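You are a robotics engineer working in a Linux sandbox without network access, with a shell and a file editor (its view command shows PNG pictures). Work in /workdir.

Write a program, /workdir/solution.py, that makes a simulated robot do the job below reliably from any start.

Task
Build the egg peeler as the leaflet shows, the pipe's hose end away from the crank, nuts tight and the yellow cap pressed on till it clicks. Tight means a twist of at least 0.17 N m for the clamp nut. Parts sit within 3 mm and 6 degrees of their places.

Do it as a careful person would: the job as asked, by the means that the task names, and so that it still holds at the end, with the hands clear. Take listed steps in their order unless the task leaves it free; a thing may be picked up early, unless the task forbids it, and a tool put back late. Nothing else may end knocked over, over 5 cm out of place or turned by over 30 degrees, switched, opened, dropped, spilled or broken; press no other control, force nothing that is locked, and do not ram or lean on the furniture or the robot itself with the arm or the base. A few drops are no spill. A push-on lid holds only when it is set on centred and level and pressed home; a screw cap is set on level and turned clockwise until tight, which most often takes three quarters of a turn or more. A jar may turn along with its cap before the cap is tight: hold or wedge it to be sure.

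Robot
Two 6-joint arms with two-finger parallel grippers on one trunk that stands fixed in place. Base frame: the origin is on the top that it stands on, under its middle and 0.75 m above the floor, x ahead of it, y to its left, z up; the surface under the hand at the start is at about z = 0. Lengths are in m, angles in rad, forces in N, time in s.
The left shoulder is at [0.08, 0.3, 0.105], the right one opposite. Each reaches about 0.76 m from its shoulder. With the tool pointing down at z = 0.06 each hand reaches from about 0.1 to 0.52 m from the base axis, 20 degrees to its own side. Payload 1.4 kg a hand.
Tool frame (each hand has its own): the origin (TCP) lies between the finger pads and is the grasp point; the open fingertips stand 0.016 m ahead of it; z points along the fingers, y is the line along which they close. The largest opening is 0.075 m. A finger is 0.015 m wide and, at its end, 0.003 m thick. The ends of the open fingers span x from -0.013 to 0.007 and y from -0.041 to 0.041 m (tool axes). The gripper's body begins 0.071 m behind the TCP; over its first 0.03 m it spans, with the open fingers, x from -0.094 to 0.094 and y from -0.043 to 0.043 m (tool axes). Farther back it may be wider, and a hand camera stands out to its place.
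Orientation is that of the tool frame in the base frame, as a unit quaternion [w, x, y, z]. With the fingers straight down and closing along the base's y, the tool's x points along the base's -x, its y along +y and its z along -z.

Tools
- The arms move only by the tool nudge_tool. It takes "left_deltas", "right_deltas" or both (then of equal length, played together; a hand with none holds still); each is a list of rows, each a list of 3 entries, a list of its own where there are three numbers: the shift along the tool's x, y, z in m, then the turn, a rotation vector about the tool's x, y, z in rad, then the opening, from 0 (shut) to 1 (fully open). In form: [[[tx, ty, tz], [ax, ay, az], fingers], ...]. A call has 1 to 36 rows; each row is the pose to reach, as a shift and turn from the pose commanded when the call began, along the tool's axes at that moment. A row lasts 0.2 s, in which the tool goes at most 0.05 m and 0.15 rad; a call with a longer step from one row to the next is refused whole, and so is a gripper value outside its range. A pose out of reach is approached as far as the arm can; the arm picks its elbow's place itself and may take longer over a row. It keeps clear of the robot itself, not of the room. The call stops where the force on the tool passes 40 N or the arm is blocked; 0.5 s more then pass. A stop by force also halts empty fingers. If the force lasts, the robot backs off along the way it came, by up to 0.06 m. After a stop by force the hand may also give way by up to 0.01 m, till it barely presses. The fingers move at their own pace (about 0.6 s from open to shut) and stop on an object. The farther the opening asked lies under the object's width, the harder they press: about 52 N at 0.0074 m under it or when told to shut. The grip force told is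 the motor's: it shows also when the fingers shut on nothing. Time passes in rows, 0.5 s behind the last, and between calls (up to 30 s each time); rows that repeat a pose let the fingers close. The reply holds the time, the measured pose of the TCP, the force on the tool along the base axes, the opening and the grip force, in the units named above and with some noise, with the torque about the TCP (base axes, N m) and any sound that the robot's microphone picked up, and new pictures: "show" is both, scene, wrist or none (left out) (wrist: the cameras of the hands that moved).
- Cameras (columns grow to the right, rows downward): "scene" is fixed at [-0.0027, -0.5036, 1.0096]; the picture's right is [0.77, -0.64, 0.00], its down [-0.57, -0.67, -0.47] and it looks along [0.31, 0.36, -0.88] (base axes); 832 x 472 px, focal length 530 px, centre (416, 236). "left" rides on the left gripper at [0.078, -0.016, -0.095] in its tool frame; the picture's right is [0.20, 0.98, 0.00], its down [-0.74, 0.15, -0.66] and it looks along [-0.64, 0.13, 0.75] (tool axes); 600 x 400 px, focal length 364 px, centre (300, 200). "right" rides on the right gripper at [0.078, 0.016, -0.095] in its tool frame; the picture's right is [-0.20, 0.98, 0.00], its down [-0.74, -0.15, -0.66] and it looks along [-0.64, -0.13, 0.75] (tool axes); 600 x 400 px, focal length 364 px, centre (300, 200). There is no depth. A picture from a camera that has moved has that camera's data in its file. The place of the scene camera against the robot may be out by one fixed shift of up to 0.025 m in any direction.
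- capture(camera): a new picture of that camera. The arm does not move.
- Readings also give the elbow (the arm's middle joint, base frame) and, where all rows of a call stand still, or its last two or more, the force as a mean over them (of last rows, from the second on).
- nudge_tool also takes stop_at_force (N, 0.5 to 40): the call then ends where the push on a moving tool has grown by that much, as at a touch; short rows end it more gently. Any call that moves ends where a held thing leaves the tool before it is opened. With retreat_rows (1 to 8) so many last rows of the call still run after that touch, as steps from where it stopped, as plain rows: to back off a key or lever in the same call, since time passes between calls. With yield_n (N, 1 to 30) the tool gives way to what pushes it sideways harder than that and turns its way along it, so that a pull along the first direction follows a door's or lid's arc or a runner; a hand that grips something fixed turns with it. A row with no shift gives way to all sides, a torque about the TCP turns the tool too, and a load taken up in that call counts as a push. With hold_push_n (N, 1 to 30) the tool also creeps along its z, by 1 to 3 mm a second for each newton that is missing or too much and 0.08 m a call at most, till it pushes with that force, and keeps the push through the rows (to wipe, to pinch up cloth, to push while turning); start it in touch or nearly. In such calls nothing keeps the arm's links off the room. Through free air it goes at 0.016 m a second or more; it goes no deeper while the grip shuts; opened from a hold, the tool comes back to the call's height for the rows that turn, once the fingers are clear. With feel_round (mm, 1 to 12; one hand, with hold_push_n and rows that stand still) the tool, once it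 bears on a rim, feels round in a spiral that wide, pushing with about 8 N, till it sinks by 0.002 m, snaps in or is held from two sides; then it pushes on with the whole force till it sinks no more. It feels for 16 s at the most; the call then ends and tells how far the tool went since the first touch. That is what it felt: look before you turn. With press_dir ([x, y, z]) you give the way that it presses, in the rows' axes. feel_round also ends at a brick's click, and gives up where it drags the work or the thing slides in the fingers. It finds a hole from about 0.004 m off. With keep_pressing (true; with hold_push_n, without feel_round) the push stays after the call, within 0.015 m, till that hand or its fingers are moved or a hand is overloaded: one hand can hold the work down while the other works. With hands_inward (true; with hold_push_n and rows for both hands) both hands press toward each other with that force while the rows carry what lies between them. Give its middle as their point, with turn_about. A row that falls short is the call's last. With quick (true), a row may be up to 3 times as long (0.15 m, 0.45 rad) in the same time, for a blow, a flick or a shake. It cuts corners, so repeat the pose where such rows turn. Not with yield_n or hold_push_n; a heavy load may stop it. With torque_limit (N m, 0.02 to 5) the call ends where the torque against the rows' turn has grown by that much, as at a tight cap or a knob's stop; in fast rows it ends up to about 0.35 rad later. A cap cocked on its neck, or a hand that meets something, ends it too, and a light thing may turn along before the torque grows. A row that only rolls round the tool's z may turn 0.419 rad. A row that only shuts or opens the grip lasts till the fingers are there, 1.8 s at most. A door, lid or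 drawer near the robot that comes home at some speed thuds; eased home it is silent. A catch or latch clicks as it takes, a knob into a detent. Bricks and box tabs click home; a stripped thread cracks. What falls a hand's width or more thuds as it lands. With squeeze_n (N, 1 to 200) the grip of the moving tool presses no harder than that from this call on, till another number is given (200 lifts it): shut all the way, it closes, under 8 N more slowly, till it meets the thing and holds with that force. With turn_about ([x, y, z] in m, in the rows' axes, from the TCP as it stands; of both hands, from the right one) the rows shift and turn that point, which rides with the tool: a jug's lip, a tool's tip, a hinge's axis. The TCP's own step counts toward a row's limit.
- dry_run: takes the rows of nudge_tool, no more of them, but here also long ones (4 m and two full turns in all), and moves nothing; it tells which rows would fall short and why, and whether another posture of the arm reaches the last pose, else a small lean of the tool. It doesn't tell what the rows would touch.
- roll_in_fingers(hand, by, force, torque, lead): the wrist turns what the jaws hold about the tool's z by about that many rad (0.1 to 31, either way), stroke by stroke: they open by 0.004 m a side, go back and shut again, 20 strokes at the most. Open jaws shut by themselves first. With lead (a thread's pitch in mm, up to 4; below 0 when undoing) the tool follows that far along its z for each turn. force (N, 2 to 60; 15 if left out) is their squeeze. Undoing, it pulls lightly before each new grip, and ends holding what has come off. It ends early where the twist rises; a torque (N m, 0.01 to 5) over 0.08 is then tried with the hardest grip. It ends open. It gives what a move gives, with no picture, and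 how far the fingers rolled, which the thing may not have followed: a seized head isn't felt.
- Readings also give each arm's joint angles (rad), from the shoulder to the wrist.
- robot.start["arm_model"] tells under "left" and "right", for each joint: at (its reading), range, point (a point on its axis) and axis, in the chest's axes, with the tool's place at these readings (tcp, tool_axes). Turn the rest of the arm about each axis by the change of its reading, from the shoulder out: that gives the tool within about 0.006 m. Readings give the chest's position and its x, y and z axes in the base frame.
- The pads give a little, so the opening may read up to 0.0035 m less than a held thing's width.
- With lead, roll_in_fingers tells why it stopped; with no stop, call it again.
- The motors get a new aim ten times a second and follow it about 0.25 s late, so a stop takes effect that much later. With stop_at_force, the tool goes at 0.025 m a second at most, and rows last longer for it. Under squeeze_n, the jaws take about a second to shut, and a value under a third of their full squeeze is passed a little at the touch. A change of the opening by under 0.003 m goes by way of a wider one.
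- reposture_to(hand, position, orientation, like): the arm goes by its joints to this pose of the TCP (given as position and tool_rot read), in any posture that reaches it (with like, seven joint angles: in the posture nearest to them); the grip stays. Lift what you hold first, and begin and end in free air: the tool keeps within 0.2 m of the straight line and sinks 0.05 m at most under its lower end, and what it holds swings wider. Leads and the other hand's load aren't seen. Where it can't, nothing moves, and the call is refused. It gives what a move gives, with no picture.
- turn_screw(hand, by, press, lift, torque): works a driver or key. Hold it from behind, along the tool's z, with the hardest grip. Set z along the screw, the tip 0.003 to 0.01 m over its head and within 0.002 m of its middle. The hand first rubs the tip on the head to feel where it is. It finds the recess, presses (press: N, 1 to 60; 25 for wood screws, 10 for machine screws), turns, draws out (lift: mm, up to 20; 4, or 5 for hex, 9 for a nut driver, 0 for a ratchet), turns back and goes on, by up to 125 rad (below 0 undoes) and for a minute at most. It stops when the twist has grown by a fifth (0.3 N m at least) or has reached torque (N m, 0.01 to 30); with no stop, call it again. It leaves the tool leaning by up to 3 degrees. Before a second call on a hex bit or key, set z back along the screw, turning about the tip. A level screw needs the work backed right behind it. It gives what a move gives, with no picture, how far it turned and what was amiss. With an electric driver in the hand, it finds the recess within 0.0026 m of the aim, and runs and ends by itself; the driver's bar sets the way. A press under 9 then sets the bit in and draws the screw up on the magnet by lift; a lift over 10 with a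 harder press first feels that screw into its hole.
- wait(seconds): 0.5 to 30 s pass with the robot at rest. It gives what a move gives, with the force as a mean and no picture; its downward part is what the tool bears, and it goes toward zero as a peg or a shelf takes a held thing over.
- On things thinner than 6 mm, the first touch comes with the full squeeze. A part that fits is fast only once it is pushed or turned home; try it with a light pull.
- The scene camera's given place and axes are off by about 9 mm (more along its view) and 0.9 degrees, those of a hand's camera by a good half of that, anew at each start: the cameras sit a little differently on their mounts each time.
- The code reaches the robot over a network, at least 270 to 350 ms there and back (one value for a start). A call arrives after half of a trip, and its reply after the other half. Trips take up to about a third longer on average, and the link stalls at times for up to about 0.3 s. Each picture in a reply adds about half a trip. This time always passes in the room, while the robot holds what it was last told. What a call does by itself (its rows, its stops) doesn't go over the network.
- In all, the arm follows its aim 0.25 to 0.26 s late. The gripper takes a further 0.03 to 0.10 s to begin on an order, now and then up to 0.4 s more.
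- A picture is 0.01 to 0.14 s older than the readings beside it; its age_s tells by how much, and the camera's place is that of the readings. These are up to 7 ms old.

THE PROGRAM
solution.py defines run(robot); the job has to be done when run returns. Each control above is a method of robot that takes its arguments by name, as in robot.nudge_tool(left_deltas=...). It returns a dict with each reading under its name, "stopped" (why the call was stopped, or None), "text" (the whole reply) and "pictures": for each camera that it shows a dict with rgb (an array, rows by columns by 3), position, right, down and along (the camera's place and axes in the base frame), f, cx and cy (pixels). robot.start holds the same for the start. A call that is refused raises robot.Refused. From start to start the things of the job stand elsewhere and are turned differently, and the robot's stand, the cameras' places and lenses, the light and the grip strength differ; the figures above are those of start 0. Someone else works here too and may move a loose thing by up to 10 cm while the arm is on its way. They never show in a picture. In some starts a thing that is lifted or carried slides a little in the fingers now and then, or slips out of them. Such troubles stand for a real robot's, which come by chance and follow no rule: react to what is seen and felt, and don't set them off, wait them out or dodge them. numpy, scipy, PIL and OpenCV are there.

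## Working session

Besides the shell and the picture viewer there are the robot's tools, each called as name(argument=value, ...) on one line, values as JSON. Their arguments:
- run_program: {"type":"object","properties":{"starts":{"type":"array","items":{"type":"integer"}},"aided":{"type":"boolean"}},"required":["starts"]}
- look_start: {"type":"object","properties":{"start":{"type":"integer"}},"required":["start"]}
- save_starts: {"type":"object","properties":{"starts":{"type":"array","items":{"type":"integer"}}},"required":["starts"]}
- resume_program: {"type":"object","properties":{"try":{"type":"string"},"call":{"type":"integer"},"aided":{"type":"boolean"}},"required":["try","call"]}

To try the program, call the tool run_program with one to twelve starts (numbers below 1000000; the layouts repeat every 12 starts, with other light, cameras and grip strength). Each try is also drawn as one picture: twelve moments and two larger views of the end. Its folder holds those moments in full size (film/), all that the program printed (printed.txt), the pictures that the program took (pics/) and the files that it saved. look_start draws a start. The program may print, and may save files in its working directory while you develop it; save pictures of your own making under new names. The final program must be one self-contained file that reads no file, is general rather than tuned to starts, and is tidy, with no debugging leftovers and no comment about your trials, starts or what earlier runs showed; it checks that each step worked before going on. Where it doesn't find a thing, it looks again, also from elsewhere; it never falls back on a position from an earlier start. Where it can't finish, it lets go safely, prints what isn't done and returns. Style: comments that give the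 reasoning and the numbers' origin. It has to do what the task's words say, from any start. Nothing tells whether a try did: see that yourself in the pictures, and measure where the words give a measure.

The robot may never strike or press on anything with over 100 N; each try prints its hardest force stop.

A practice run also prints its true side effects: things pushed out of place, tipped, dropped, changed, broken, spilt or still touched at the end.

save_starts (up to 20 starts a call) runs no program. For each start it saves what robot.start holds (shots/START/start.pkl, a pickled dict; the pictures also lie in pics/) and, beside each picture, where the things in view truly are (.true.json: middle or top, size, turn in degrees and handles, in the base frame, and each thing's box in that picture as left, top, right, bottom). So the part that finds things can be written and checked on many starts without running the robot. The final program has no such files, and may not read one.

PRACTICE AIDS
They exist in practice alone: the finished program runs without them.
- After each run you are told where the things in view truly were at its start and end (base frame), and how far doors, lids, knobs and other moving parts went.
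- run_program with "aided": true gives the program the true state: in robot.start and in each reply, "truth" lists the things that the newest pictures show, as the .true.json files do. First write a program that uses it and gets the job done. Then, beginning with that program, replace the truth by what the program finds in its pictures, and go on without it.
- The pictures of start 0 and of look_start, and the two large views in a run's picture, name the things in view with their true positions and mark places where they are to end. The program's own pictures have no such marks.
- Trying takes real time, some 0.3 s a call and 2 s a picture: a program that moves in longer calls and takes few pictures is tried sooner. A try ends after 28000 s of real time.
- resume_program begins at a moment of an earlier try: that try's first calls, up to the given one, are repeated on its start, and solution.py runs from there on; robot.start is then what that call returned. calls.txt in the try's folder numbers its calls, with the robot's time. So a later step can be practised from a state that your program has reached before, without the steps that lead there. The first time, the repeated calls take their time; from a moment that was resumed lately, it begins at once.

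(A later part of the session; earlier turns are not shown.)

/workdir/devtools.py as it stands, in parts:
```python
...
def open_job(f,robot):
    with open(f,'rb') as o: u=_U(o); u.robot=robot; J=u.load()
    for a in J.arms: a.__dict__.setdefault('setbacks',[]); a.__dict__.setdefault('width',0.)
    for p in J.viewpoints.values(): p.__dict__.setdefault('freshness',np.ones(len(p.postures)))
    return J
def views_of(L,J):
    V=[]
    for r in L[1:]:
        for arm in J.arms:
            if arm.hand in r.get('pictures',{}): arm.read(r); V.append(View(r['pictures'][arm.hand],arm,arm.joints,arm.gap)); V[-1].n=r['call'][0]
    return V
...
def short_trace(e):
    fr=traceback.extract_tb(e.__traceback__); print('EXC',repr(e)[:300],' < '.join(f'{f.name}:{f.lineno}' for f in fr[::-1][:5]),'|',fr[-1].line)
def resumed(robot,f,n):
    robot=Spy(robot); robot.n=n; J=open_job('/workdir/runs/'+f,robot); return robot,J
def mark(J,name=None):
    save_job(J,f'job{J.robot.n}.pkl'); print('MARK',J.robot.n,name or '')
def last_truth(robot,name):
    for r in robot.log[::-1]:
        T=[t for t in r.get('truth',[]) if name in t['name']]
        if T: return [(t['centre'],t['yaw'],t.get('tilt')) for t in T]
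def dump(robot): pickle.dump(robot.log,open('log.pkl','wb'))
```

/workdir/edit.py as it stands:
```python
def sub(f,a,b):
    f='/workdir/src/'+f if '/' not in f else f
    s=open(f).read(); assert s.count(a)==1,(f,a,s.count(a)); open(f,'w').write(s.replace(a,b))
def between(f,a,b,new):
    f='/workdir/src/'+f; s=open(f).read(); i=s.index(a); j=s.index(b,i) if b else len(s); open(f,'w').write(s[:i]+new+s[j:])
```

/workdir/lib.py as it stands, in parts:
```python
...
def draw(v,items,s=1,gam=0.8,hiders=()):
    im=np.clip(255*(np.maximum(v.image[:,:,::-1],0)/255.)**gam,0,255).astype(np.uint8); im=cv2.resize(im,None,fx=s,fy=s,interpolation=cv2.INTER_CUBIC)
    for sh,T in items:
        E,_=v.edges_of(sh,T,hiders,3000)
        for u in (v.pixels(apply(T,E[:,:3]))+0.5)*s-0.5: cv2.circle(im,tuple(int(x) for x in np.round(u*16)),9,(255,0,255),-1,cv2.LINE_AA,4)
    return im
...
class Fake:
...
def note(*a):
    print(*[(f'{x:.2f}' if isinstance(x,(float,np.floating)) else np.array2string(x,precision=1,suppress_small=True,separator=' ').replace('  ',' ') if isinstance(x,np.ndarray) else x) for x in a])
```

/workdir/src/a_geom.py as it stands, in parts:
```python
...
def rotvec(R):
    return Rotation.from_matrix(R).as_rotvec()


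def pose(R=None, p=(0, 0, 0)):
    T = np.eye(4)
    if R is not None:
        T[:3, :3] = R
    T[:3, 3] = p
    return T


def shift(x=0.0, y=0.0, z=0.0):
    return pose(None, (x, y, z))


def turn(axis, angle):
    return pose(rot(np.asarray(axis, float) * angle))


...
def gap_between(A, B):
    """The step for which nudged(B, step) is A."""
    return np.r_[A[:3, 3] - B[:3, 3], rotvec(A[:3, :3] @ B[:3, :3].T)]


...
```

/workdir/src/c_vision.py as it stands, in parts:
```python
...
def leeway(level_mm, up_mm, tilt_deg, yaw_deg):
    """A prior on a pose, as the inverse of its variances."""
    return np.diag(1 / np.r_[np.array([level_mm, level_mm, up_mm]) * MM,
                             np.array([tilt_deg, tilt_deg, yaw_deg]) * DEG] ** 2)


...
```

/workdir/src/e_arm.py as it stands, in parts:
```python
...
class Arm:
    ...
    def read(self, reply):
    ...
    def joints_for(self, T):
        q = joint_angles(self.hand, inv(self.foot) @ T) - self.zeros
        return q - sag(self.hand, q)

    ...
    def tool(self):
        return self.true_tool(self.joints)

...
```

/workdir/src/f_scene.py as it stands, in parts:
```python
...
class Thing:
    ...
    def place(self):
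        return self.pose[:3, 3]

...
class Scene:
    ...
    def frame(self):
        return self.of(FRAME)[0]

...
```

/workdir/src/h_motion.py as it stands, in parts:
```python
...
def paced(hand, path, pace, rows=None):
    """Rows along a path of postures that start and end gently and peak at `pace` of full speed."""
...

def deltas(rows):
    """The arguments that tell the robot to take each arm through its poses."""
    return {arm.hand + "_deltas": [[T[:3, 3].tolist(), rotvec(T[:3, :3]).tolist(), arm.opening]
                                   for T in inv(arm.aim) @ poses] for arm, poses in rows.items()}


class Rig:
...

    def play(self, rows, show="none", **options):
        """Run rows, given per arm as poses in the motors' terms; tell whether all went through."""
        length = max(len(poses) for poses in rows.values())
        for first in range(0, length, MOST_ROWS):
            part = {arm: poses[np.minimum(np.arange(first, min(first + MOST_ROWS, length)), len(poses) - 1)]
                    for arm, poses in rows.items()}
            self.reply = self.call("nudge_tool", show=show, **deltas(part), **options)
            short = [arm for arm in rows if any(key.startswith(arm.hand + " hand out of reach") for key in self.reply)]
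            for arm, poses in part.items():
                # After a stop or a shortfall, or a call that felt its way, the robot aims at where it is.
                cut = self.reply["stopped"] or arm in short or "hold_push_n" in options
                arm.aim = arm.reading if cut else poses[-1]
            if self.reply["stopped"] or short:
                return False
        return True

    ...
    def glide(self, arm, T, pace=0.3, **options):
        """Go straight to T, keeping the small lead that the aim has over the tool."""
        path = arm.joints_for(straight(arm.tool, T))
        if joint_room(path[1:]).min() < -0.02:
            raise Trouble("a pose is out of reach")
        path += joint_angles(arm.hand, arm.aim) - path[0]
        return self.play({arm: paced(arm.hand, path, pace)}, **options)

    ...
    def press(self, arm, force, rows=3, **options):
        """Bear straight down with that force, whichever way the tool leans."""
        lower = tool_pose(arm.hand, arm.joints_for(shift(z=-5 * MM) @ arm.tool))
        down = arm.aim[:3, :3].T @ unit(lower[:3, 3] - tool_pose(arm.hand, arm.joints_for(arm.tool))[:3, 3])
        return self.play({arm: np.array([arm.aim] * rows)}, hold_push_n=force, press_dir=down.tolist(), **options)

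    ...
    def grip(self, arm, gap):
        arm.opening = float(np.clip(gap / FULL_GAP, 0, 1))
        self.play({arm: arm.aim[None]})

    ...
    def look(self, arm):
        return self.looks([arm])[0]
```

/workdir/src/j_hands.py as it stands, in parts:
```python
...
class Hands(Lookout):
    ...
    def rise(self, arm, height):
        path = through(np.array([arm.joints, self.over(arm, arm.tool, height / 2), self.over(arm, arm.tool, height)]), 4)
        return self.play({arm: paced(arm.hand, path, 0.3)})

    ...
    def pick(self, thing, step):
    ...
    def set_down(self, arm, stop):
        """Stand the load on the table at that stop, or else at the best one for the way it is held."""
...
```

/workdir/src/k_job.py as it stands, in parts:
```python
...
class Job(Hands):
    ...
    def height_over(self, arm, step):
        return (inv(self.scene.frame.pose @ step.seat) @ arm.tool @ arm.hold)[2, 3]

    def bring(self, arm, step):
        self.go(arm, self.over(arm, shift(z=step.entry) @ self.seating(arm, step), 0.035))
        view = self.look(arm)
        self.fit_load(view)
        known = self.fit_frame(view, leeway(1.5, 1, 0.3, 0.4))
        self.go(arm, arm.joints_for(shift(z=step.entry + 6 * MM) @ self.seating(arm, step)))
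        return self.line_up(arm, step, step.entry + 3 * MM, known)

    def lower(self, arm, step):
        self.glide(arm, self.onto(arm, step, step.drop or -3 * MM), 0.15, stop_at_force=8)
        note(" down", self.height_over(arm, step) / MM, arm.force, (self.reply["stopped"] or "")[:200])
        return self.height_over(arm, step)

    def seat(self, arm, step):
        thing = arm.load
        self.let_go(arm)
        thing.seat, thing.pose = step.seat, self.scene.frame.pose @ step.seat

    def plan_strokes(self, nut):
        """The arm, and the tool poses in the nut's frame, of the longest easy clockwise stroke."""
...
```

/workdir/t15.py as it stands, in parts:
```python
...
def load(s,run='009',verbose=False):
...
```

```bash
cd /workdir && head -20 runs/021_start1/printed.txt | cut -c1-200; cat > t29.py <<'EOF'
from devtools import *
L=pickle.load(open('runs/021_start1/log.pkl','rb')); J=open_job('runs/021_start1/job224.pkl',Fake(1)); V=views_of(L,J)
print([v.n for v in V])
R={r['call'][0]:r for r in L[1:] if 'pictures' in r and r['pictures']}
S=[v for v in V if v.n>155]
for v in S: print(v.n,v.tool[:3,3]*1000,[(x['centre'],x['yaw'],x['tilt']) for x in R[v.n]['truth'] if 'nut' in x['name']])
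cv2.imwrite('v/a.png',np.vstack([np.hstack([draw(S[k],[],gam=0.7) for k in ks]) for ks in ((1,2),(4,-1))]))
EOF
python t29.py
```

```text
 see bearing block right 0.59 0.54 [ 0.1 -0.2 1.5 1.1 -0.9 0.3]
PICK bearing block right 0.72 [-0. -2.  7.5] [-3.3 2.8 -9. ] False
 see bearing block right 0.60 0.86 [ 0.1 0.1 -0.5 -0.2 0. -0.1]
 gap 17.20 17.90 off [ 0.  0.2 0.5 -0.1 0.1 -0.3]
  load 0.65 0.63 [-0.1 -0.3 -0.5 -0.4 0.  0.2]
  frame 0.74 0.17 [ 0.7 -2.1 0.  0.  0.1 -0.2]
  load 0.69 0.63 [ 0. -0.1 -0.  0.1 0.  0.2]
  frame 0.71 0.24 [-0.4 0.7 -0.4 -0.  0.  0.1]
  off [-0.4 0.9 -0.3 -0.  0.1 0.3]
  load 0.69 0.63 [ 0. -0. -0. 0. -0. 0.]
  frame 0.71 0.25 [-0.2 0.3 0.1 -0. -0.1 0. ]
  off [-0.5 -0.2 0.2 -0.1 -0.1 0.3]
  load 0.69 0.63 [-0. -0.  0.  0.1 0.  0. ]
  frame 0.71 0.25 [ 0.2 -0.3 -0. -0. -0. -0. ]
  off [-0.1 -0.7 -0.4 -0.1 0.2 0. ]
  load 0.69 0.63 [-0. 0. 0. 0. 0. 0.]
  frame 0.71 0.25 [-0.1 0.4 -0.1 -0. -0.  0.1]
  off [-0.1 0.1 -0.1 -0.1 -0.1 0. ]
 down 0.85 [ 0.1 -0.2 1.5] 
[([0.331, -0.049, 0.063], 90.0, 0), ([0.449, 0.077, 0.013], 178.0, 0)]
[67, 69, 79, 85, 90, 95, 99, 101, 106, 108, 114, 120, 125, 127, 132, 134, 144, 150, 155, 157, 159, 163, 170, 174, 178, 182, 186, 190, 194, 198, 202, 206, 210, 214, 218, 222]
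157 [284.25 -49.28 122.27] [([0.09, 0.031, 0.007], 93.0, 0), ([0.15, -0.233, 0.007], -126.0, 0), ([0.283, -0.05, 0.111], 85.0, 1)]
159 [284.27 -49.37 110.31] [([0.09, 0.031, 0.007], 93.0, 0), ([0.15, -0.233, 0.007], -126.0, 0), ([0.283, -0.05, 0.099], 85.0, 0)]
163 [283.86 -49.49 148.72] [([0.09, 0.031, 0.007], 93.0, 0), ([0.15, -0.233, 0.007], -126.0, 0), ([0.283, -0.05, 0.099], 85.0, 0)]
170 [283.94 -48.78 108.49] [([0.442, -0.083, 0.007], 15.0, 0), ([0.09, 0.031, 0.007], 93.0, 0), ([0.15, -0.233, 0.007], -126.0, 0)]
174 [284.47 -47.72 107.17] [([0.442, -0.083, 0.007], 15.0, 0), ([0.09, 0.031, 0.007], 93.0, 0), ([0.15, -0.233, 0.007], -126.0, 0)]
178 [284.58 -47.62 106.87] [([0.442, -0.083, 0.007], 15.0, 0), ([0.09, 0.031, 0.007], 93.0, 0), ([0.15, -0.233, 0.007], -126.0, 0)]
182 [284.87 -47.93 106.78] [([0.442, -0.083, 0.007], 15.0, 0), ([0.09, 0.031, 0.007], 93.0, 0), ([0.15, -0.233, 0.007], -126.0, 0)]
186 [284.68 -48.31 106.58] [([0.442, -0.083, 0.007], 15.0, 0), ([0.09, 0.031, 0.007], 93.0, 0), ([0.15, -0.233, 0.007], -126.0, 0)]
190 [284.57 -47.54 106.87] [([0.442, -0.083, 0.007], 15.0, 0), ([0.09, 0.031, 0.007], 93.0, 0), ([0.15, -0.233, 0.007], -126.0, 0)]
194 [284.78 -48.04 106.28] [([0.442, -0.083, 0.007], 15.0, 0), ([0.09, 0.031, 0.007], 93.0, 0), ([0.15, -0.233, 0.007], -126.0, 0)]
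198 [284.28 -48.23 106.38] [([0.442, -0.083, 0.007], 15.0, 0), ([0.09, 0.031, 0.007], 93.0, 0), ([0.15, -0.233, 0.007], -126.0, 0)]
202 [284.68 -47.64 106.17] [([0.442, -0.083, 0.007], 15.0, 0), ([0.09, 0.031, 0.007], 93.0, 0), ([0.15, -0.233, 0.007], -126.0, 0)]
206 [284.08 -48.13 105.98] [([0.442, -0.083, 0.007], 15.0, 0), ([0.09, 0.031, 0.007], 93.0, 0), ([0.15, -0.233, 0.007], -126.0, 0)]
210 [284.37 -48.04 106.58] [([0.442, -0.083, 0.007], 15.0, 0), ([0.09, 0.031, 0.007], 93.0, 0), ([0.15, -0.233, 0.007], -126.0, 0)]
214 [284.58 -47.43 106.57] [([0.442, -0.083, 0.007], 15.0, 0), ([0.09, 0.031, 0.007], 93.0, 0), ([0.15, -0.233, 0.007], -126.0, 0)]
218 [284.97 -48.04 106.58] [([0.442, -0.083, 0.007], 15.0, 0), ([0.09, 0.031, 0.007], 93.0, 0), ([0.15, -0.233, 0.007], -126.0, 0)]
222 [284.19 -47.62 106.46] [([0.442, -0.083, 0.007], 15.0, 0), ([0.09, 0.031, 0.007], 93.0, 0), ([0.15, -0.233, 0.007], -126.0, 0)]
```

View /workdir/v/a.png

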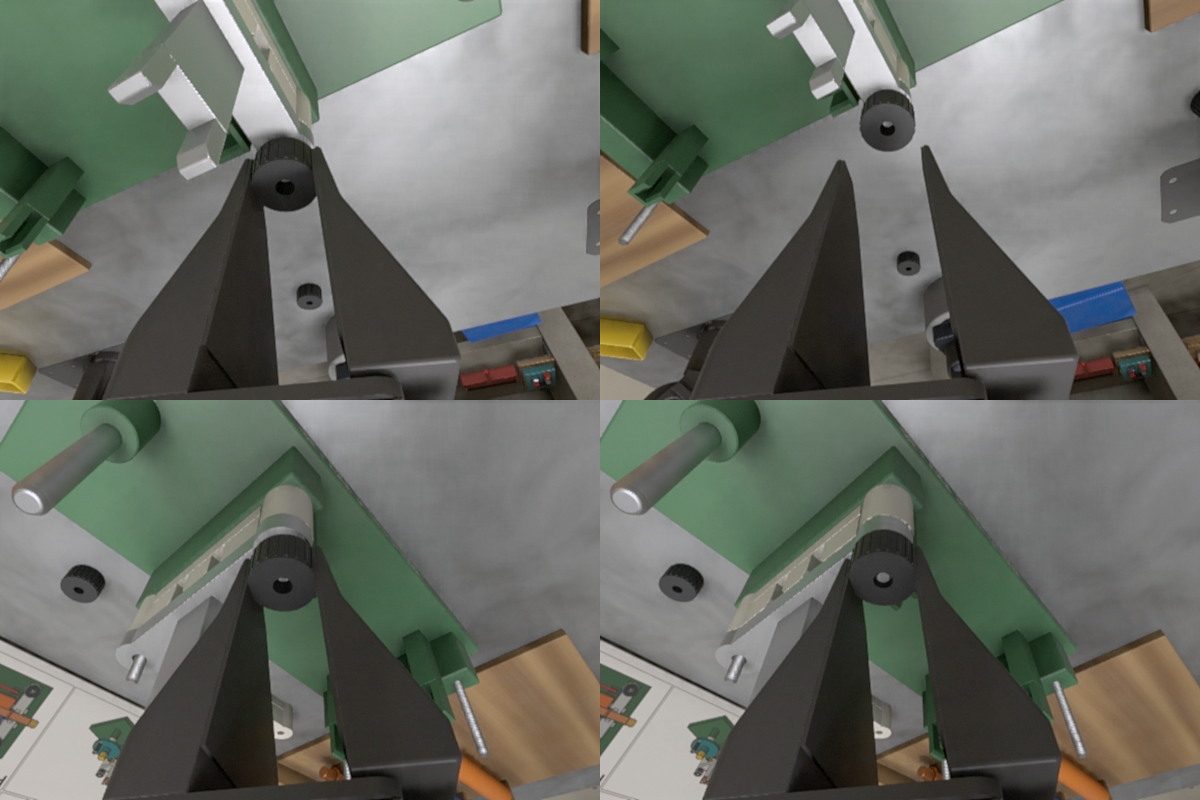

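```bash
cd /workdir
python - <<'EOF'
from edit import *
sub('h_motion.py','''def deltas(rows):
    """The arguments that tell the robot to take each arm through its poses."""
    return {arm.hand + "_deltas": [[T[:3, 3].tolist(), rotvec(T[:3, :3]).tolist(), arm.opening]
                                   for T in inv(arm.aim) @ poses] for arm, poses in rows.items()}''','''def deltas(rows, openings=None):
    """The arguments that tell the robot to take each arm through its poses."""
    return {arm.hand + "_deltas": [[T[:3, 3].tolist(), rotvec(T[:3, :3]).tolist(), opening] for T, opening
                                   in zip(inv(arm.aim) @ poses, openings or itertools.repeat(arm.opening))]
            for arm, poses in rows.items()}''')
sub('h_motion.py','def play(self, rows, show="none", **options):','def play(self, rows, show="none", openings=None, **options):')
sub('h_motion.py','show=show, **deltas(part), **options)','show=show, **deltas(part, openings), **options)')
EOF
cat > solution.py <<'EOF'
import sys; sys.path.insert(0,'/workdir')
from devtools import *
def extra(r): return {k:v for k,v in r.items() if not k.startswith(('left_','right_','chest','left joints','right joints')) and k not in ('text','t','truth','pictures','call','stops so far') and v}
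def put(J,robot,th,st):
    while True:
        c=J.pick(th,st); arm=c.arm
        if c.stop is None: break
        J.set_down(arm,c.stop)
    J.bring(arm,st); h=J.lower(arm,st)
    if h>st.entry-2*MM:
        J.look(arm); print(last_truth(robot,st.kind.name))
        J.press(arm,10,feel_round=3); note('feel',J.height_over(arm,st)/MM,extra(J.reply))
    J.look(arm); print(last_truth(robot,st.kind.name))
    return arm
def run(robot):
    robot,J=resumed(robot,'021_start1/job224.pkl',224); sc=J.scene
    near=lambda k,x,y: min(sc.of(k),key=lambda t:np.linalg.norm(t.place[:2]-[x,y]))
    try:
        st=STAGES[5][2]; nut=[t for t in sc.of(NUT) if t.seat is not None][0]
        arm,tools=J.plan_strokes(nut)
        N=lambda h: sc.frame.pose@shift(z=h)@st.seat
        def height():
            v=J.look(arm); m=fit(v,NUT.shape,N(0.002),leeway(1,4,1,1),(8,5,3,1.5,.8)); return (inv(N(0))@m.pose)[2,3],m.score
        h,s=height(); note('h',h/MM,s)
        for k in range(7):
            q=arm.joints_for(N(h-0.7*MM)@tools); fw=paced(arm.hand,q,2.3); bw=paced(arm.hand,q[::-1],2.3)
            rows=np.concatenate([bw[-1:],fw,fw[-1:],bw]); op=[0.2]*(1+len(fw))+[0.028/FULL_GAP]*(1+len(bw)); n=36//len(rows); t=J.reply['t']
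            arm.opening=op[-1]
            ok=J.play({arm:np.concatenate([rows]*n)},openings=op*n,quick=True,torque_limit=0.12); r=J.reply
            note(k,ok,n,len(rows),r['t']-t,arm.torque[2],arm.force,arm.gap/MM,str(extra(r))[:300])
            if not ok: J.grip(arm,0.028); J.glide(arm,N(h)@tools[0],0.9)
            h,s=height(); note('h',h/MM,s)
            if not ok and h<0.6*MM: break
        for lim in (0.12,0.2,0.3):
            q=arm.joints_for(N(0)@tools); J.grip(arm,0); a=arm.tool; t0=arm.torque[2]
            ok=J.play({arm:paced(arm.hand,q,0.5)},torque_limit=lim); note('slow',lim,ok,t0,arm.torque[2],gap_between(arm.tool,a)[5]/DEG,str(extra(J.reply))[:300])
            J.play({arm:np.array([arm.aim]*3)}); note(' still',arm.torque[2])
            J.grip(arm,0.028); note(' open',arm.torque[2]); J.glide(arm,N(0)@tools[0],0.9); h,s=height(); note('h',h/MM,s)
        J.rise(arm,0.04); J.look(arm); print(last_truth(robot,'nut'))
        mark(J)
        for i,k in ((7,SPACER),(8,WHEEL),(9,CAP)):
            st=STAGES[i][0]; arm=put(J,robot,sc.of(k)[0],st)
            if k is CAP:
                for f in (12,20,28):
                    J.press(arm,f,rows=12); note('press',f,J.height_over(arm,st)/MM,arm.force,extra(J.reply)); J.look(arm); print(last_truth(robot,'cap'))
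                    if 'click' in J.robot.log[-2]['text']: break
            J.seat(arm,st); J.look(arm); print(last_truth(robot,k.name)); mark(J)
    except Exception as e: short_trace(e)
    dump(robot)
EOF
```

```text
(no output)
```

resume_program(try="021_start1", call=224, aided=true)

```text
start 1: the program ran to its end; ended at 938 s after 155 calls; force stops 0; side effects: peeler wheel is still touched; peeler cap is still touched; picture: runs/022_start1/film.png
truly, at the start (base frame, m): peeler frame middle [0.33, -0.005, 0.053], turned -90.0 degrees; shell pan middle [0.162, 0.427, 0.018], turned 47.0 degrees; bearing block middle [0.171, 0.212, 0.018], turned -123.0 degrees; bearing block middle [0.449, 0.077, 0.013], turned 178.0 degrees; drive roller middle [0.353, 0.309, 0.026], turned -88.0 degrees; idle roller middle [0.408, 0.322, 0.026], turned -88.0 degrees; spray pipe middle [0.465, 0.318, 0.028], turned -88.0 degrees; bearing clamp middle [0.352, -0.307, 0.04], turned 117.0 degrees; side guard middle [0.435, -0.27, 0.031], turned -90.0 degrees; bearing clamp middle [0.09, -0.423, 0.032], turned 176.0 degrees; side guard middle [0.49, -0.27, 0.031], turned -90.0 degrees; spacer middle [0.25, -0.245, 0.021], turned 12.0 degrees; crank wheel middle [0.413, -0.432, 0.028], turned 55.0 degrees; clamp nut middle [0.09, 0.031, 0.007], turned 93.0 degrees; clamp nut middle [0.211, 0.006, 0.007], turned -21.0 degrees; spindle cap middle [0.148, -0.379, 0.008], turned 147.0 degrees
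truly, at the end (base frame, m): peeler frame middle [0.33, -0.005, 0.053], turned -90.0 degrees; shell pan middle [0.162, 0.427, 0.018], turned 47.0 degrees; bearing block middle [0.33, -0.05, 0.063], turned 90.0 degrees; bearing block middle [0.449, 0.077, 0.013], turned 178.0 degrees; drive roller middle [0.353, 0.309, 0.026], turned -88.0 degrees; idle roller middle [0.408, 0.322, 0.026], turned -88.0 degrees; spray pipe middle [0.465, 0.318, 0.028], turned -88.0 degrees; bearing clamp middle [0.33, -0.051, 0.108], turned 90.0 degrees; side guard middle [0.435, -0.27, 0.031], turned -90.0 degrees; bearing clamp middle [0.09, -0.423, 0.032], turned 176.0 degrees; side guard middle [0.49, -0.27, 0.031], turned -90.0 degrees; spacer middle [0.317, -0.118, 0.061], turned -62.0 degrees; crank wheel middle [0.317, -0.119, 0.094], turned -54.0 degrees; clamp nut middle [0.442, -0.083, 0.007], turned 15.0 degrees; clamp nut middle [0.09, 0.031, 0.007], turned 93.0 degrees; clamp nut middle [0.15, -0.233, 0.007], turned -126.0 degrees
.007], 93.0, 0), ([0.15, -0.233, 0.007], -126.0, 0), ([0.283, -0.05, 0.093], 113.0, 0)]
MARK 269 
 see spacer right 0.75 1.00 [-1.7 -0.6 0.5 -1.8 0.  0. ]
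PICK spacer right 0.18 [-0.2 -0.7 10.9] [ 0.5 1.6 -9.9] False
 see spacer right 0.69 1.00 [ 0.9 0.2 0.3 1. -0.9 0. ]
 gap 19.90 22.00 off [ 0.6 -0.6 -0.1 0.  0. -0.1]
  load 0.37 0.59 [-0.6 -0.3 0.3 0.1 1.4 -0. ]
  frame 0.59 0.41 [-1.2 -1.5 -0.3 0.2 0.8 0. ]
  load 0.53 0.58 [-0.5 -0.4 0.7 0.5 0.2 -0.1]
  frame 0.54 0.45 [ 0.3 -0.5 0.1 0.1 0.1 -0. ]
  off [-0.3 -0.5 0.4 0.3 -0. -0. ]
  load 0.59 0.59 [-0.4 -0.3 0.5 0. -0.2 -0. ]
  frame 0.56 0.45 [ 0.3 0.1 0.3 0.  0.1 -0.1]
  off [-0.  0.5 0.6 0.  0.4 0. ]
  load 0.62 0.58 [-0.1 -0.1 0.2 -0.2 -0.1 0. ]
  frame 0.57 0.45 [-0. -0.  0.  0.  0.1 -0. ]
  off [-0. -0.3 0.8 -0. -0.3 -0. ]
 down -0.40 [-0.3 -0.1 3.6] 
[([0.316, -0.118, 0.061], -70.0, 1)]
[([0.317, -0.119, 0.061], -68.0, 0)]
MARK 302 
 see crank wheel right 0.78 1.00 [-1.8 -0.8 0.7 0.6 0.8 0.8]
PICK crank wheel right 0.88 [ 1.8 0.5 15.8] [-0.6 -1.6 -9.9] False
 see crank wheel right 0.76 1.00 [ 0.2 0.1 -0.3 -0.1 -0.  0. ]
 gap 22.50 23.80 off [-0.8 -0.1 -0.2 0.  0.2 0. ]
  load 0.56 0.76 [-1.  0.5 -0.1 -0.1 -0.1 0. ]
  frame 0.95 0.03 [-0.8 0.7 -0.1 0.  0. -0.1]
  load 0.55 0.76 [ 0.1 0.1 -0.1 0.1 0.1 -0.3]
  frame 0.95 0.03 [-0.3 0.5 0.  0.  0.  0.1]
  off [ 0.5 0.6 1. -0. -0.1 -0.4]
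  load 0.56 0.76 [ 0. 0. -0. 0. -0. -0.]
  frame 0.95 0.03 [-0.3 0.2 0.  0.  0. -0. ]
  off [-0.2 -0.2 0.2 -0. -0.  0.1]
 down -0.84 [ 0.5 -0.7 -0.5] 
[([0.317, -0.118, 0.094], -85.0, 0)]
[([0.316, -0.118, 0.094], -84.0, 0)]
MARK 333 
 see spindle cap right 0.91 1.00 [-1.3 3.5 -1.2 -0.2 0.8 0. ]
PICK spindle cap right 8.90 [ 1.9 -3.3 9.3] [-1.7 3. -9.4] False
 see spindle cap right 0.93 1.00 [-0.6 -1.  0.3 0.6 -0. -0. ]
 gap 18.50 19.80 off [-0.6 0.3 1.2 0.1 -0.1 -0. ]
  load 0.87 0.59 [ 0.6 -0.4 -1.9 -0.3 0.4 -0.1]
  frame 0.64 0.73 [ 1.3 -0.3 0.3 -0.2 -0.4 0.1]
  load 0.89 0.59 [ 0.3 0. -0.5 -0.2 -0.1 -0.1]
  frame 0.57 0.62 [ 0.7 -0.5 0.1 0. -0. -0.1]
  off [-0.1 -1.4 -1.4 -0. -0.2 -0. ]
  load 0.93 0.59 [ 0.1 0. -0.1 -0.1 -0. -0. ]
  frame 0.59 0.61 [ 0.3 -0.1 -0.1 -0. -0. -0.1]
  off [ 0.3 0.8 -0.3 0.1 0. -0. ]
  load 0.93 0.59 [ 0. 0. -0. -0. -0. -0.]
  frame 0.58 0.61 [-0.3 0.1 -0. -0. -0.  0. ]
  off [ 0.  0.3 -0.2 0.3 -0.2 -0. ]
 down 2.33 [-1.  0.3 2.1] 
None
press 12 0.37 [-4.6 1.2 11.7] {'heard': 'snap'}
None
press 20 -1.20 [-9.3 2.1 18.7] {}
None
press 28 -5.38 [-14.3  3.5 28.6] {}
None
None
MARK 374
```

```bash
cd /workdir; grep -v '^  [lfo]' runs/022_start1/printed.txt | cut -c1-330 | head -50
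```

```text
h 3.25 0.78
0 True 1 24 7.30 0.02 [1.3 1.7 1.3] 28.50 {}
h 3.36 0.78
1 False 1 24 2.10 0.01 [-0.3 -0.5 0.3] 21.50 {'stopped': 'stopped in row 4 (right hand): the torque grew by the amount asked; the commanded pose is now the measured one', 'stopped in row 4 (right hand)': 'the torque grew by the amount asked; the commanded pose is now the measured one'}
h 2.98 0.77
2 True 1 24 6.50 -0.02 [-0.6 0.8 -0.5] 27.60 {}
h 2.58 0.74
3 False 1 24 2.10 0.06 [ 0.2 -0.3 0.8] 21.10 {'stopped': 'stopped in row 4 (right hand): the torque grew by the amount asked; the commanded pose is now the measured one', 'stopped in row 4 (right hand)': 'the torque grew by the amount asked; the commanded pose is now the measured one'}
h 2.45 0.75
4 True 1 24 8.00 0.00 [-0.1 0. -0.2] 27.60 {}
h 3.04 0.73
5 False 1 24 1.90 0.05 [-0.4 1. -0.1] 21.80 {'stopped': 'stopped in row 4 (right hand): the torque grew by the amount asked; the commanded pose is now the measured one', 'stopped in row 4 (right hand)': 'the torque grew by the amount asked; the commanded pose is now the measured one'}
h 2.23 0.71
6 False 1 24 4.30 0.00 [-1.  0.5 0.2] 27.90 {'stopped': 'stopped in row 13 (right hand): the torque grew by the amount asked; the commanded pose is now the measured one', 'stopped in row 13 (right hand)': 'the torque grew by the amount asked; the commanded pose is now the measured one'}
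h 2.16 0.75
slow 0.12 True -0.01 0.08 -103.91 {}
 still 0.02
 open 0.04
h 2.38 0.69
slow 0.20 False 0.04 0.02 -61.01 {'stopped': 'stopped in row 24 (right hand): the held thing left the tool; the commanded pose is now the measured one', 'stopped in row 24 (right hand)': 'the held thing left the tool; the commanded pose is now the measured one'}
 still 0.01
 open -0.01
h 1.92 0.66
slow 0.30 True -0.03 0.04 -104.32 {}
 still -0.03
 open -0.02
h 1.47 0.63
[([0.09, 0.031, 0.007], 93.0, 0), ([0.15, -0.233, 0.007], -126.0, 0), ([0.283, -0.05, 0.093], 113.0, 0)]
MARK 269 
 see spacer right 0.75 1.00 [-1.7 -0.6 0.5 -1.8 0.  0. ]
PICK spacer right 0.18 [-0.2 -0.7 10.9] [ 0.5 1.6 -9.9] False
 see spacer right 0.69 1.00 [ 0.9 0.2 0.3 1. -0.9 0. ]
 gap 19.90 22.00 off [ 0.6 -0.6 -0.1 0.  0. -0.1]
 down -0.40 [-0.3 -0.1 3.6] 
[([0.316, -0.118, 0.061], -70.0, 1)]
[([0.317, -0.119, 0.061], -68.0, 0)]
MARK 302 
 see crank wheel right 0.78 1.00 [-1.8 -0.8 0.7 0.6 0.8 0.8]
PICK crank wheel right 0.88 [ 1.8 0.5 15.8] [-0.6 -1.6 -9.9] False
 see crank wheel right 0.76 1.00 [ 0.2 0.1 -0.3 -0.1 -0.  0. ]
 gap 22.50 23.80 off [-0.8 -0.1 -0.2 0.  0.2 0. ]
 down -0.84 [ 0.5 -0.7 -0.5] 
[([0.317, -0.118, 0.094], -85.0, 0)]
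[([0.316, -0.118, 0.094], -84.0, 0)]
MARK 333 
 see spindle cap right 0.91 1.00 [-1.3 3.5 -1.2 -0.2 0.8 0. ]
PICK spindle cap right 8.90 [ 1.9 -3.3 9.3] [-1.7 3. -9.4] False
 see spindle cap right 0.93 1.00 [-0.6 -1.  0.3 0.6 -0. -0. ]
 gap 18.50 19.80 off [-0.6 0.3 1.2 0.1 -0.1 -0. ]
 down 2.33 [-1.  0.3 2.1] 
```

```bash
cd /workdir && cat > t29.py <<'EOF'
from devtools import *
L=pickle.load(open('runs/022_start1/log.pkl','rb')); J=open_job('runs/022_start1/job374.pkl',Fake(1))
for r in L[1:]:
    n=r['call'][0]
    if 'right_position' in r and (253<=n<=262 or n>362): J.arms[1].read(r); print(n,r['t'],J.arms[1].tool[:3,3]*1000,r['right_contact_force'],r['right_wrist_torque'],r['right_finger_gap'],r['right_gripper_force'],{k:v for k,v in r['call'][2].items() if k!='press_dir'})
r=[r for r in L[1:] if 'hold_push_n' in r['call'][2]][0]; print([l for l in r['text'].split('\n') if not l.startswith(('left','right_','chest'))])
print([r['text'][:150] for r in L[1:] if r['call'][1]=='dry_run'])
V=views_of([r for r in L if 'right_position' in r],J); S={v.n:v for v in V}; print(list(S)[:20])
ns=[min(S,key=lambda n:abs(n-k)) for k in (256,261,365,374)]
cv2.imwrite('v/a.png',np.vstack([np.hstack([draw(S[k],[],gam=0.7) for k in ks]) for ks in (ns[:2],ns[2:])]))
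EOF
python t29.py
```

```text
253 686.3 [283.9  -50.65  99.25] [1.0, 0.1, 0.5] [-0.01, 0.02, -0.04] 0.028 0.0 {'show': 'none'}
254 687.3 [283.9  -50.66  99.24] [0.6, 1.0, -0.4] [-0.01, 0.0, -0.01] 0.028 0.1 {'show': 'wrist'}
255 688.7 [284.12 -49.95  99.2 ] [0.4, 0.1, -0.2] [0.2, 0.04, 0.04] 0.0209 52.2 {'show': 'none'}
256 694.3 [282.31 -31.06  99.73] [1.3, 0.2, -0.3] [0.04, 0.01, 0.02] 0.0001 40.0 {'show': 'none', 'torque_limit': 0.2}
257 695.7 [281.91 -31.56  99.54] [0.9, 0.1, -0.6] [0.04, 0.0, 0.01] 0.0001 40.0 {'show': 'none'}
258 696.9 [281.71 -32.35  99.25] [1.1, 0.9, -0.1] [0.03, -0.02, -0.01] 0.0282 0.0 {'show': 'none'}
259 700.7 [283.08 -50.8  103.32] [-0.3, 0.6, 0.5] [0.03, -0.02, -0.01] 0.0282 0.1 {'show': 'none'}
260 701.8 [283.08 -50.8  103.32] [-0.4, 0.5, -0.5] [0.0, 0.05, -0.02] 0.0282 0.0 {'show': 'wrist'}
261 703.3 [283.58 -50.3  103.23] [-0.9, 0.0, -0.4] [0.2, -0.13, -0.03] 0.0216 52.1 {'show': 'none'}
262 711.3 [283.58 -50.36 102.68] [-0.2, -1.1, -0.2] [0.22, 0.28, -0.02] 0.0216 51.9 {'show': 'none', 'torque_limit': 0.3}
363 916.6 [ 315.95 -117.14  114.51] [-1.0, 0.3, 2.1] [-0.03, 0.02, 0.0] 0.0185 52.5 {'show': 'none', 'stop_at_force': 8}
364 917.6 [ 315.86 -116.94  114.5 ] [-0.6, 0.2, 2.3] [-0.02, 0.06, -0.03] 0.0185 51.8 {'show': 'wrist'}
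365 921.0 [ 315.   -116.88  112.49] [-4.6, 1.2, 11.7] [-0.02, 0.19, -0.01] 0.0185 52.4 {'show': 'none', 'hold_push_n': 12}
366 922.1 [ 315.01 -116.89  112.48] [-4.2, 1.1, 10.8] [-0.05, 0.2, -0.05] 0.0185 51.9 {'show': 'wrist'}
367 925.5 [ 314.47 -116.85  110.8 ] [-9.3, 2.1, 18.7] [-0.09, 0.23, 0.0] 0.0185 52.0 {'show': 'none', 'hold_push_n': 20}
368 926.5 [ 314.47 -116.85  110.7 ] [-9.9, 1.8, 19.1] [-0.08, 0.22, 0.0] 0.0185 52.2 {'show': 'wrist'}
369 929.9 [ 313.87 -117.03  106.51] [-14.3, 3.5, 28.6] [-0.17, 0.45, -0.03] 0.0187 51.9 {'show': 'none', 'hold_push_n': 28}
370 931.0 [ 313.87 -117.04  106.61] [-16.4, 2.2, 27.7] [-0.24, 0.41, -0.05] 0.0187 51.8 {'show': 'wrist'}
371 932.6 [ 313.97 -116.94  106.61] [-16.2, 2.8, 27.3] [-0.22, 0.41, -0.03] 0.0187 51.8 {'show': 'none'}
372 934.2 [ 320.51 -117.18  106.77] [-10.9, 1.5, 24.1] [-0.23, 0.35, -0.08] 0.0248 1.0 {'show': 'none'}
373 936.4 [ 323.27 -118.44  111.48] [-4.5, -0.5, 6.8] [-0.05, 0.11, -0.02] 0.0247 0.5 {'show': 'none'}
374 937.4 [ 323.37 -118.45  111.47] [-4.3, -0.6, 6.7] [-0.01, 0.11, 0.02] 0.0247 0.8 {'show': 'wrist'}
['t: 921.0', "right joints allow a turn about the tool's z of: [3.84, -0.349]", 'heard: snap']
["right hand would fall short: row 5, 6 (row 5: the arm would meet the robot's body; short by 0.011 m and 0.035 rad; no clear posture reaches the last p", "right hand would fall short: row 2, 3, 4, 5, 6 (row 2: the arm would meet the robot's body; short by 0.007 m and 0.157 rad; another posture of the arm", "right hand would fall short: row 5, 6 (row 5: the arm would meet the robot's body; short by 0.006 m and 0.035 rad; no clear posture reaches the last p", "right hand would fall short: row 6 (row 6: the arm would meet the robot's body; short by 0.005 m and 0.087 rad; no clear posture reaches the last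 pose", 'every row is in reach']
[225, 227, 231, 233, 237, 239, 243, 247, 254, 260, 267, 269, 272, 274, 281, 287, 291, 296, 298, 302]
```

View /workdir/v/a.png

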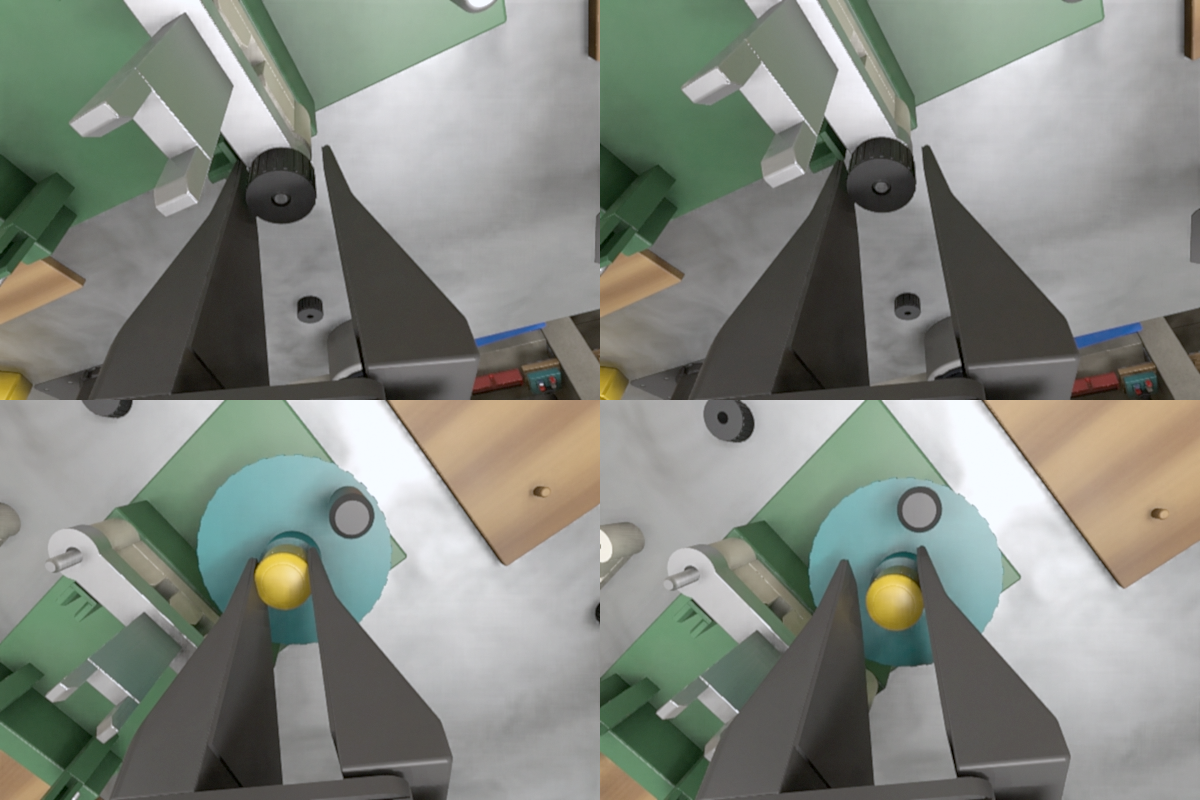

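```bash
cd /workdir && cat > t29.py <<'EOF'
from devtools import *
for run,f,lo,hi in (('021','job224',156,224),('022','job374',224,268)):
    L=pickle.load(open(f'runs/{run}_start1/log.pkl','rb')); J=open_job(f'runs/{run}_start1/{f}.pkl',Fake(1)); L=[r for r in L if 'right_position' in r]
    R={r['call'][0]:r for r in L[1:]}
    for v in views_of(L,J):
        if lo<v.n<hi and v.tool[2,3]<0.125:
            ms=[fit(v,NUT.shape,shift(0.2842,-0.0495,z),leeway(3,2,1,1),(9,6,4,2.5,1.5,.8)) for z in (.093,.098,.11)]; m=max(ms,key=lambda m:m.score)
            print(v.n,round(m.score,2),(inv(v.tool)@m.pose)[:3,3]*1000,m.pose[:3,3]*1000,round(v.gap*1000,1),R[v.n]['right_wrist_torque'],v.tool[:3,0].round(1))
for n in range(248,257): r=R[n]; J.arms[1].read(r); print(n,J.arms[1].tool[:3,3]*1000,J.arms[1].tool[:3,0],J.arms[1].tool[:2,2]/DEG,r['right_contact_force'],r['right_wrist_torque'],r['right_finger_gap'])
EOF
python t29.py
```

```text
157 0.83 [-1.22 -0.49 12.11] [283.2  -48.46 110.17] 21.5 [0.0, 0.0, 0.0] [ 1.  -0.3 -0. ]
159 0.8 [-1.07 -0.43 12.  ] [283.4  -48.73  98.3 ] 21.5 [0.01, 0.05, -0.03] [ 1.  -0.3  0. ]
170 0.81 [ 0.51 -0.31 10.08] [284.14 -49.4   98.41] 20.9 [0.02, 0.21, 0.03] [-0.5 -0.9 -0. ]
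174 0.77 [ 1.84 -0.34  9.  ] [283.99 -49.52  98.17] 21.9 [0.04, 0.12, 0.01] [-0.5 -0.9 -0. ]
178 0.71 [ 2.21 -0.37  8.88] [283.97 -49.73  97.98] 20.3 [0.18, 0.14, 0.03] [-0.5 -0.9 -0. ]
182 0.73 [ 2.34 -0.3   9.24] [284.12 -50.12  97.53] 21.4 [0.24, 0.17, 0.01] [-0.5 -0.9 -0. ]
186 0.74 [ 1.16 -0.43 10.1 ] [284.66 -49.55  96.48] 21.6 [0.03, 0.14, 0.07] [-0.5 -0.9 -0. ]
190 0.71 [ 2.25 -0.23  9.63] [283.83 -49.6   97.22] 20.0 [0.01, 0.14, 0.07] [-0.5 -0.9 -0. ]
194 0.71 [ 1.7  -0.4  10.18] [284.44 -49.71  96.1 ] 21.3 [-0.07, 0.15, 0.03] [-0.5 -0.9 -0. ]
198 0.73 [ 2.15 -0.25  9.64] [283.59 -50.25  96.73] 21.8 [0.13, -0.02, 0.06] [-0.5 -0.9 -0. ]
202 0.72 [ 2.63 -0.21  9.42] [283.73 -50.07  96.74] 20.3 [0.01, 0.1, 0.05] [-0.5 -0.9 -0. ]
206 0.76 [ 1.27 -0.37 10.57] [283.96 -49.43  95.4 ] 21.7 [0.03, 0.14, 0.03] [-0.5 -0.9 -0. ]
210 0.8 [ 1.52 -0.43 11.53] [284.15 -49.61  95.05] 21.6 [0.17, 0.09, 0.03] [-0.5 -0.9 -0. ]
214 0.76 [ 1.96 -0.45 11.69] [284.22 -49.33  94.87] 20.1 [0.08, 0.16, 0.01] [-0.5 -0.9 -0. ]
218 0.76 [ 1.63 -0.44 11.94] [284.76 -49.67  94.64] 21.5 [-0.05, 0.28, 0.01] [-0.5 -0.9 -0. ]
222 0.79 [ 1.76 -0.41 12.26] [283.89 -49.38  94.2 ] 21.9 [0.2, 0.27, -0.01] [-0.5 -0.9 -0. ]
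225 0.78 [ 1.47  1.72 11.57] [283.92 -49.55  94.35] 27.5 [0.02, 0.0, -0.01] [ 1.  -0.3  0. ]
227 0.78 [0.68 1.85 7.15] [283.5  -48.98  94.15] 28.5 [-0.03, 0.01, -0.04] [ 1.  -0.3  0. ]
231 0.78 [ 0.92  2.01 10.03] [284.19 -49.42  94.01] 28.2 [-0.03, 0.04, 0.0] [ 1.  -0.3  0. ]
233 0.77 [0.74 1.3  8.69] [283.91 -49.51  93.67] 27.6 [0.03, -0.01, -0.02] [ 1.  -0.3  0. ]
237 0.77 [0.72 1.43 9.2 ] [284.17 -49.51  93.67] 28.0 [-0.01, 0.0, -0.02] [ 1.  -0.3  0. ]
239 0.72 [-1.75  0.16  8.37] [283.17 -48.87  93.76] 27.6 [0.02, -0.02, -0.01] [ 1.  -0.3  0. ]
243 0.74 [-0.3   1.17 10.21] [283.54 -49.12  93.18] 27.9 [0.03, -0.02, -0.01] [ 1.  -0.3  0. ]
247 0.76 [1.91 1.73 9.84] [283.89 -49.44  93.2 ] 27.9 [0.03, 0.02, 0.02] [ 1.  -0.3  0. ]
254 0.69 [-1.12 -1.59  5.98] [283.31 -48.91  93.23] 28.0 [-0.01, 0.0, -0.01] [ 1.  -0.3  0. ]
260 0.67 [ 0.39 -1.29 10.08] [283.97 -49.81  93.23] 28.2 [0.0, 0.05, -0.02] [ 1.  -0.3  0. ]
267 0.64 [-0.39 -1.01  8.96] [284.05 -49.65  92.78] 27.6 [-0.02, 0.02, 0.01] [ 1.  -0.3  0. ]
248 [281.79 -49.3  103.13] [ 0.97 -0.26  0.01] [ 0.44 -0.58] [-0.1, -0.3, 0.1] [0.23, -0.21, -0.01] 0.021
249 [284.71 -48.06 102.64] [-0.44 -0.9  -0.01] [1.02 0.31] [0.7, -0.6, 0.2] [0.05, 0.23, 0.1] 0.0209
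250 [284.95 -48.18 102.59] [-0.48 -0.88 -0.01] [0.98 0.39] [0.0, -1.3, -0.1] [0.11, 0.06, 0.08] 0.0211
251 [284.85 -48.18 102.59] [-0.48 -0.88 -0.01] [0.98 0.39] [-0.1, -1.2, -0.2] [0.22, 0.12, 0.02] 0.0211
252 [282.83 -47.3  103.07] [-0.49 -0.87 -0.01] [0.73 0.37] [0.1, -1.2, -0.4] [0.04, 0.0, 0.04] 0.0284
253 [283.9  -50.65  99.25] [ 0.96 -0.27  0.01] [ 0.51 -0.82] [1.0, 0.1, 0.5] [-0.01, 0.02, -0.04] 0.028
254 [283.9  -50.66  99.24] [ 0.96 -0.27  0.01] [ 0.55 -0.85] [0.6, 1.0, -0.4] [-0.01, 0.0, -0.01] 0.028
255 [284.12 -49.95  99.2 ] [ 0.96 -0.27  0.01] [ 0.37 -0.32] [0.4, 0.1, -0.2] [0.2, 0.04, 0.04] 0.0209
256 [282.31 -31.06  99.73] [ 0.23 -0.97 -0.07] [0.19 3.93] [1.3, 0.2, -0.3] [0.04, 0.01, 0.02] 0.0001
```

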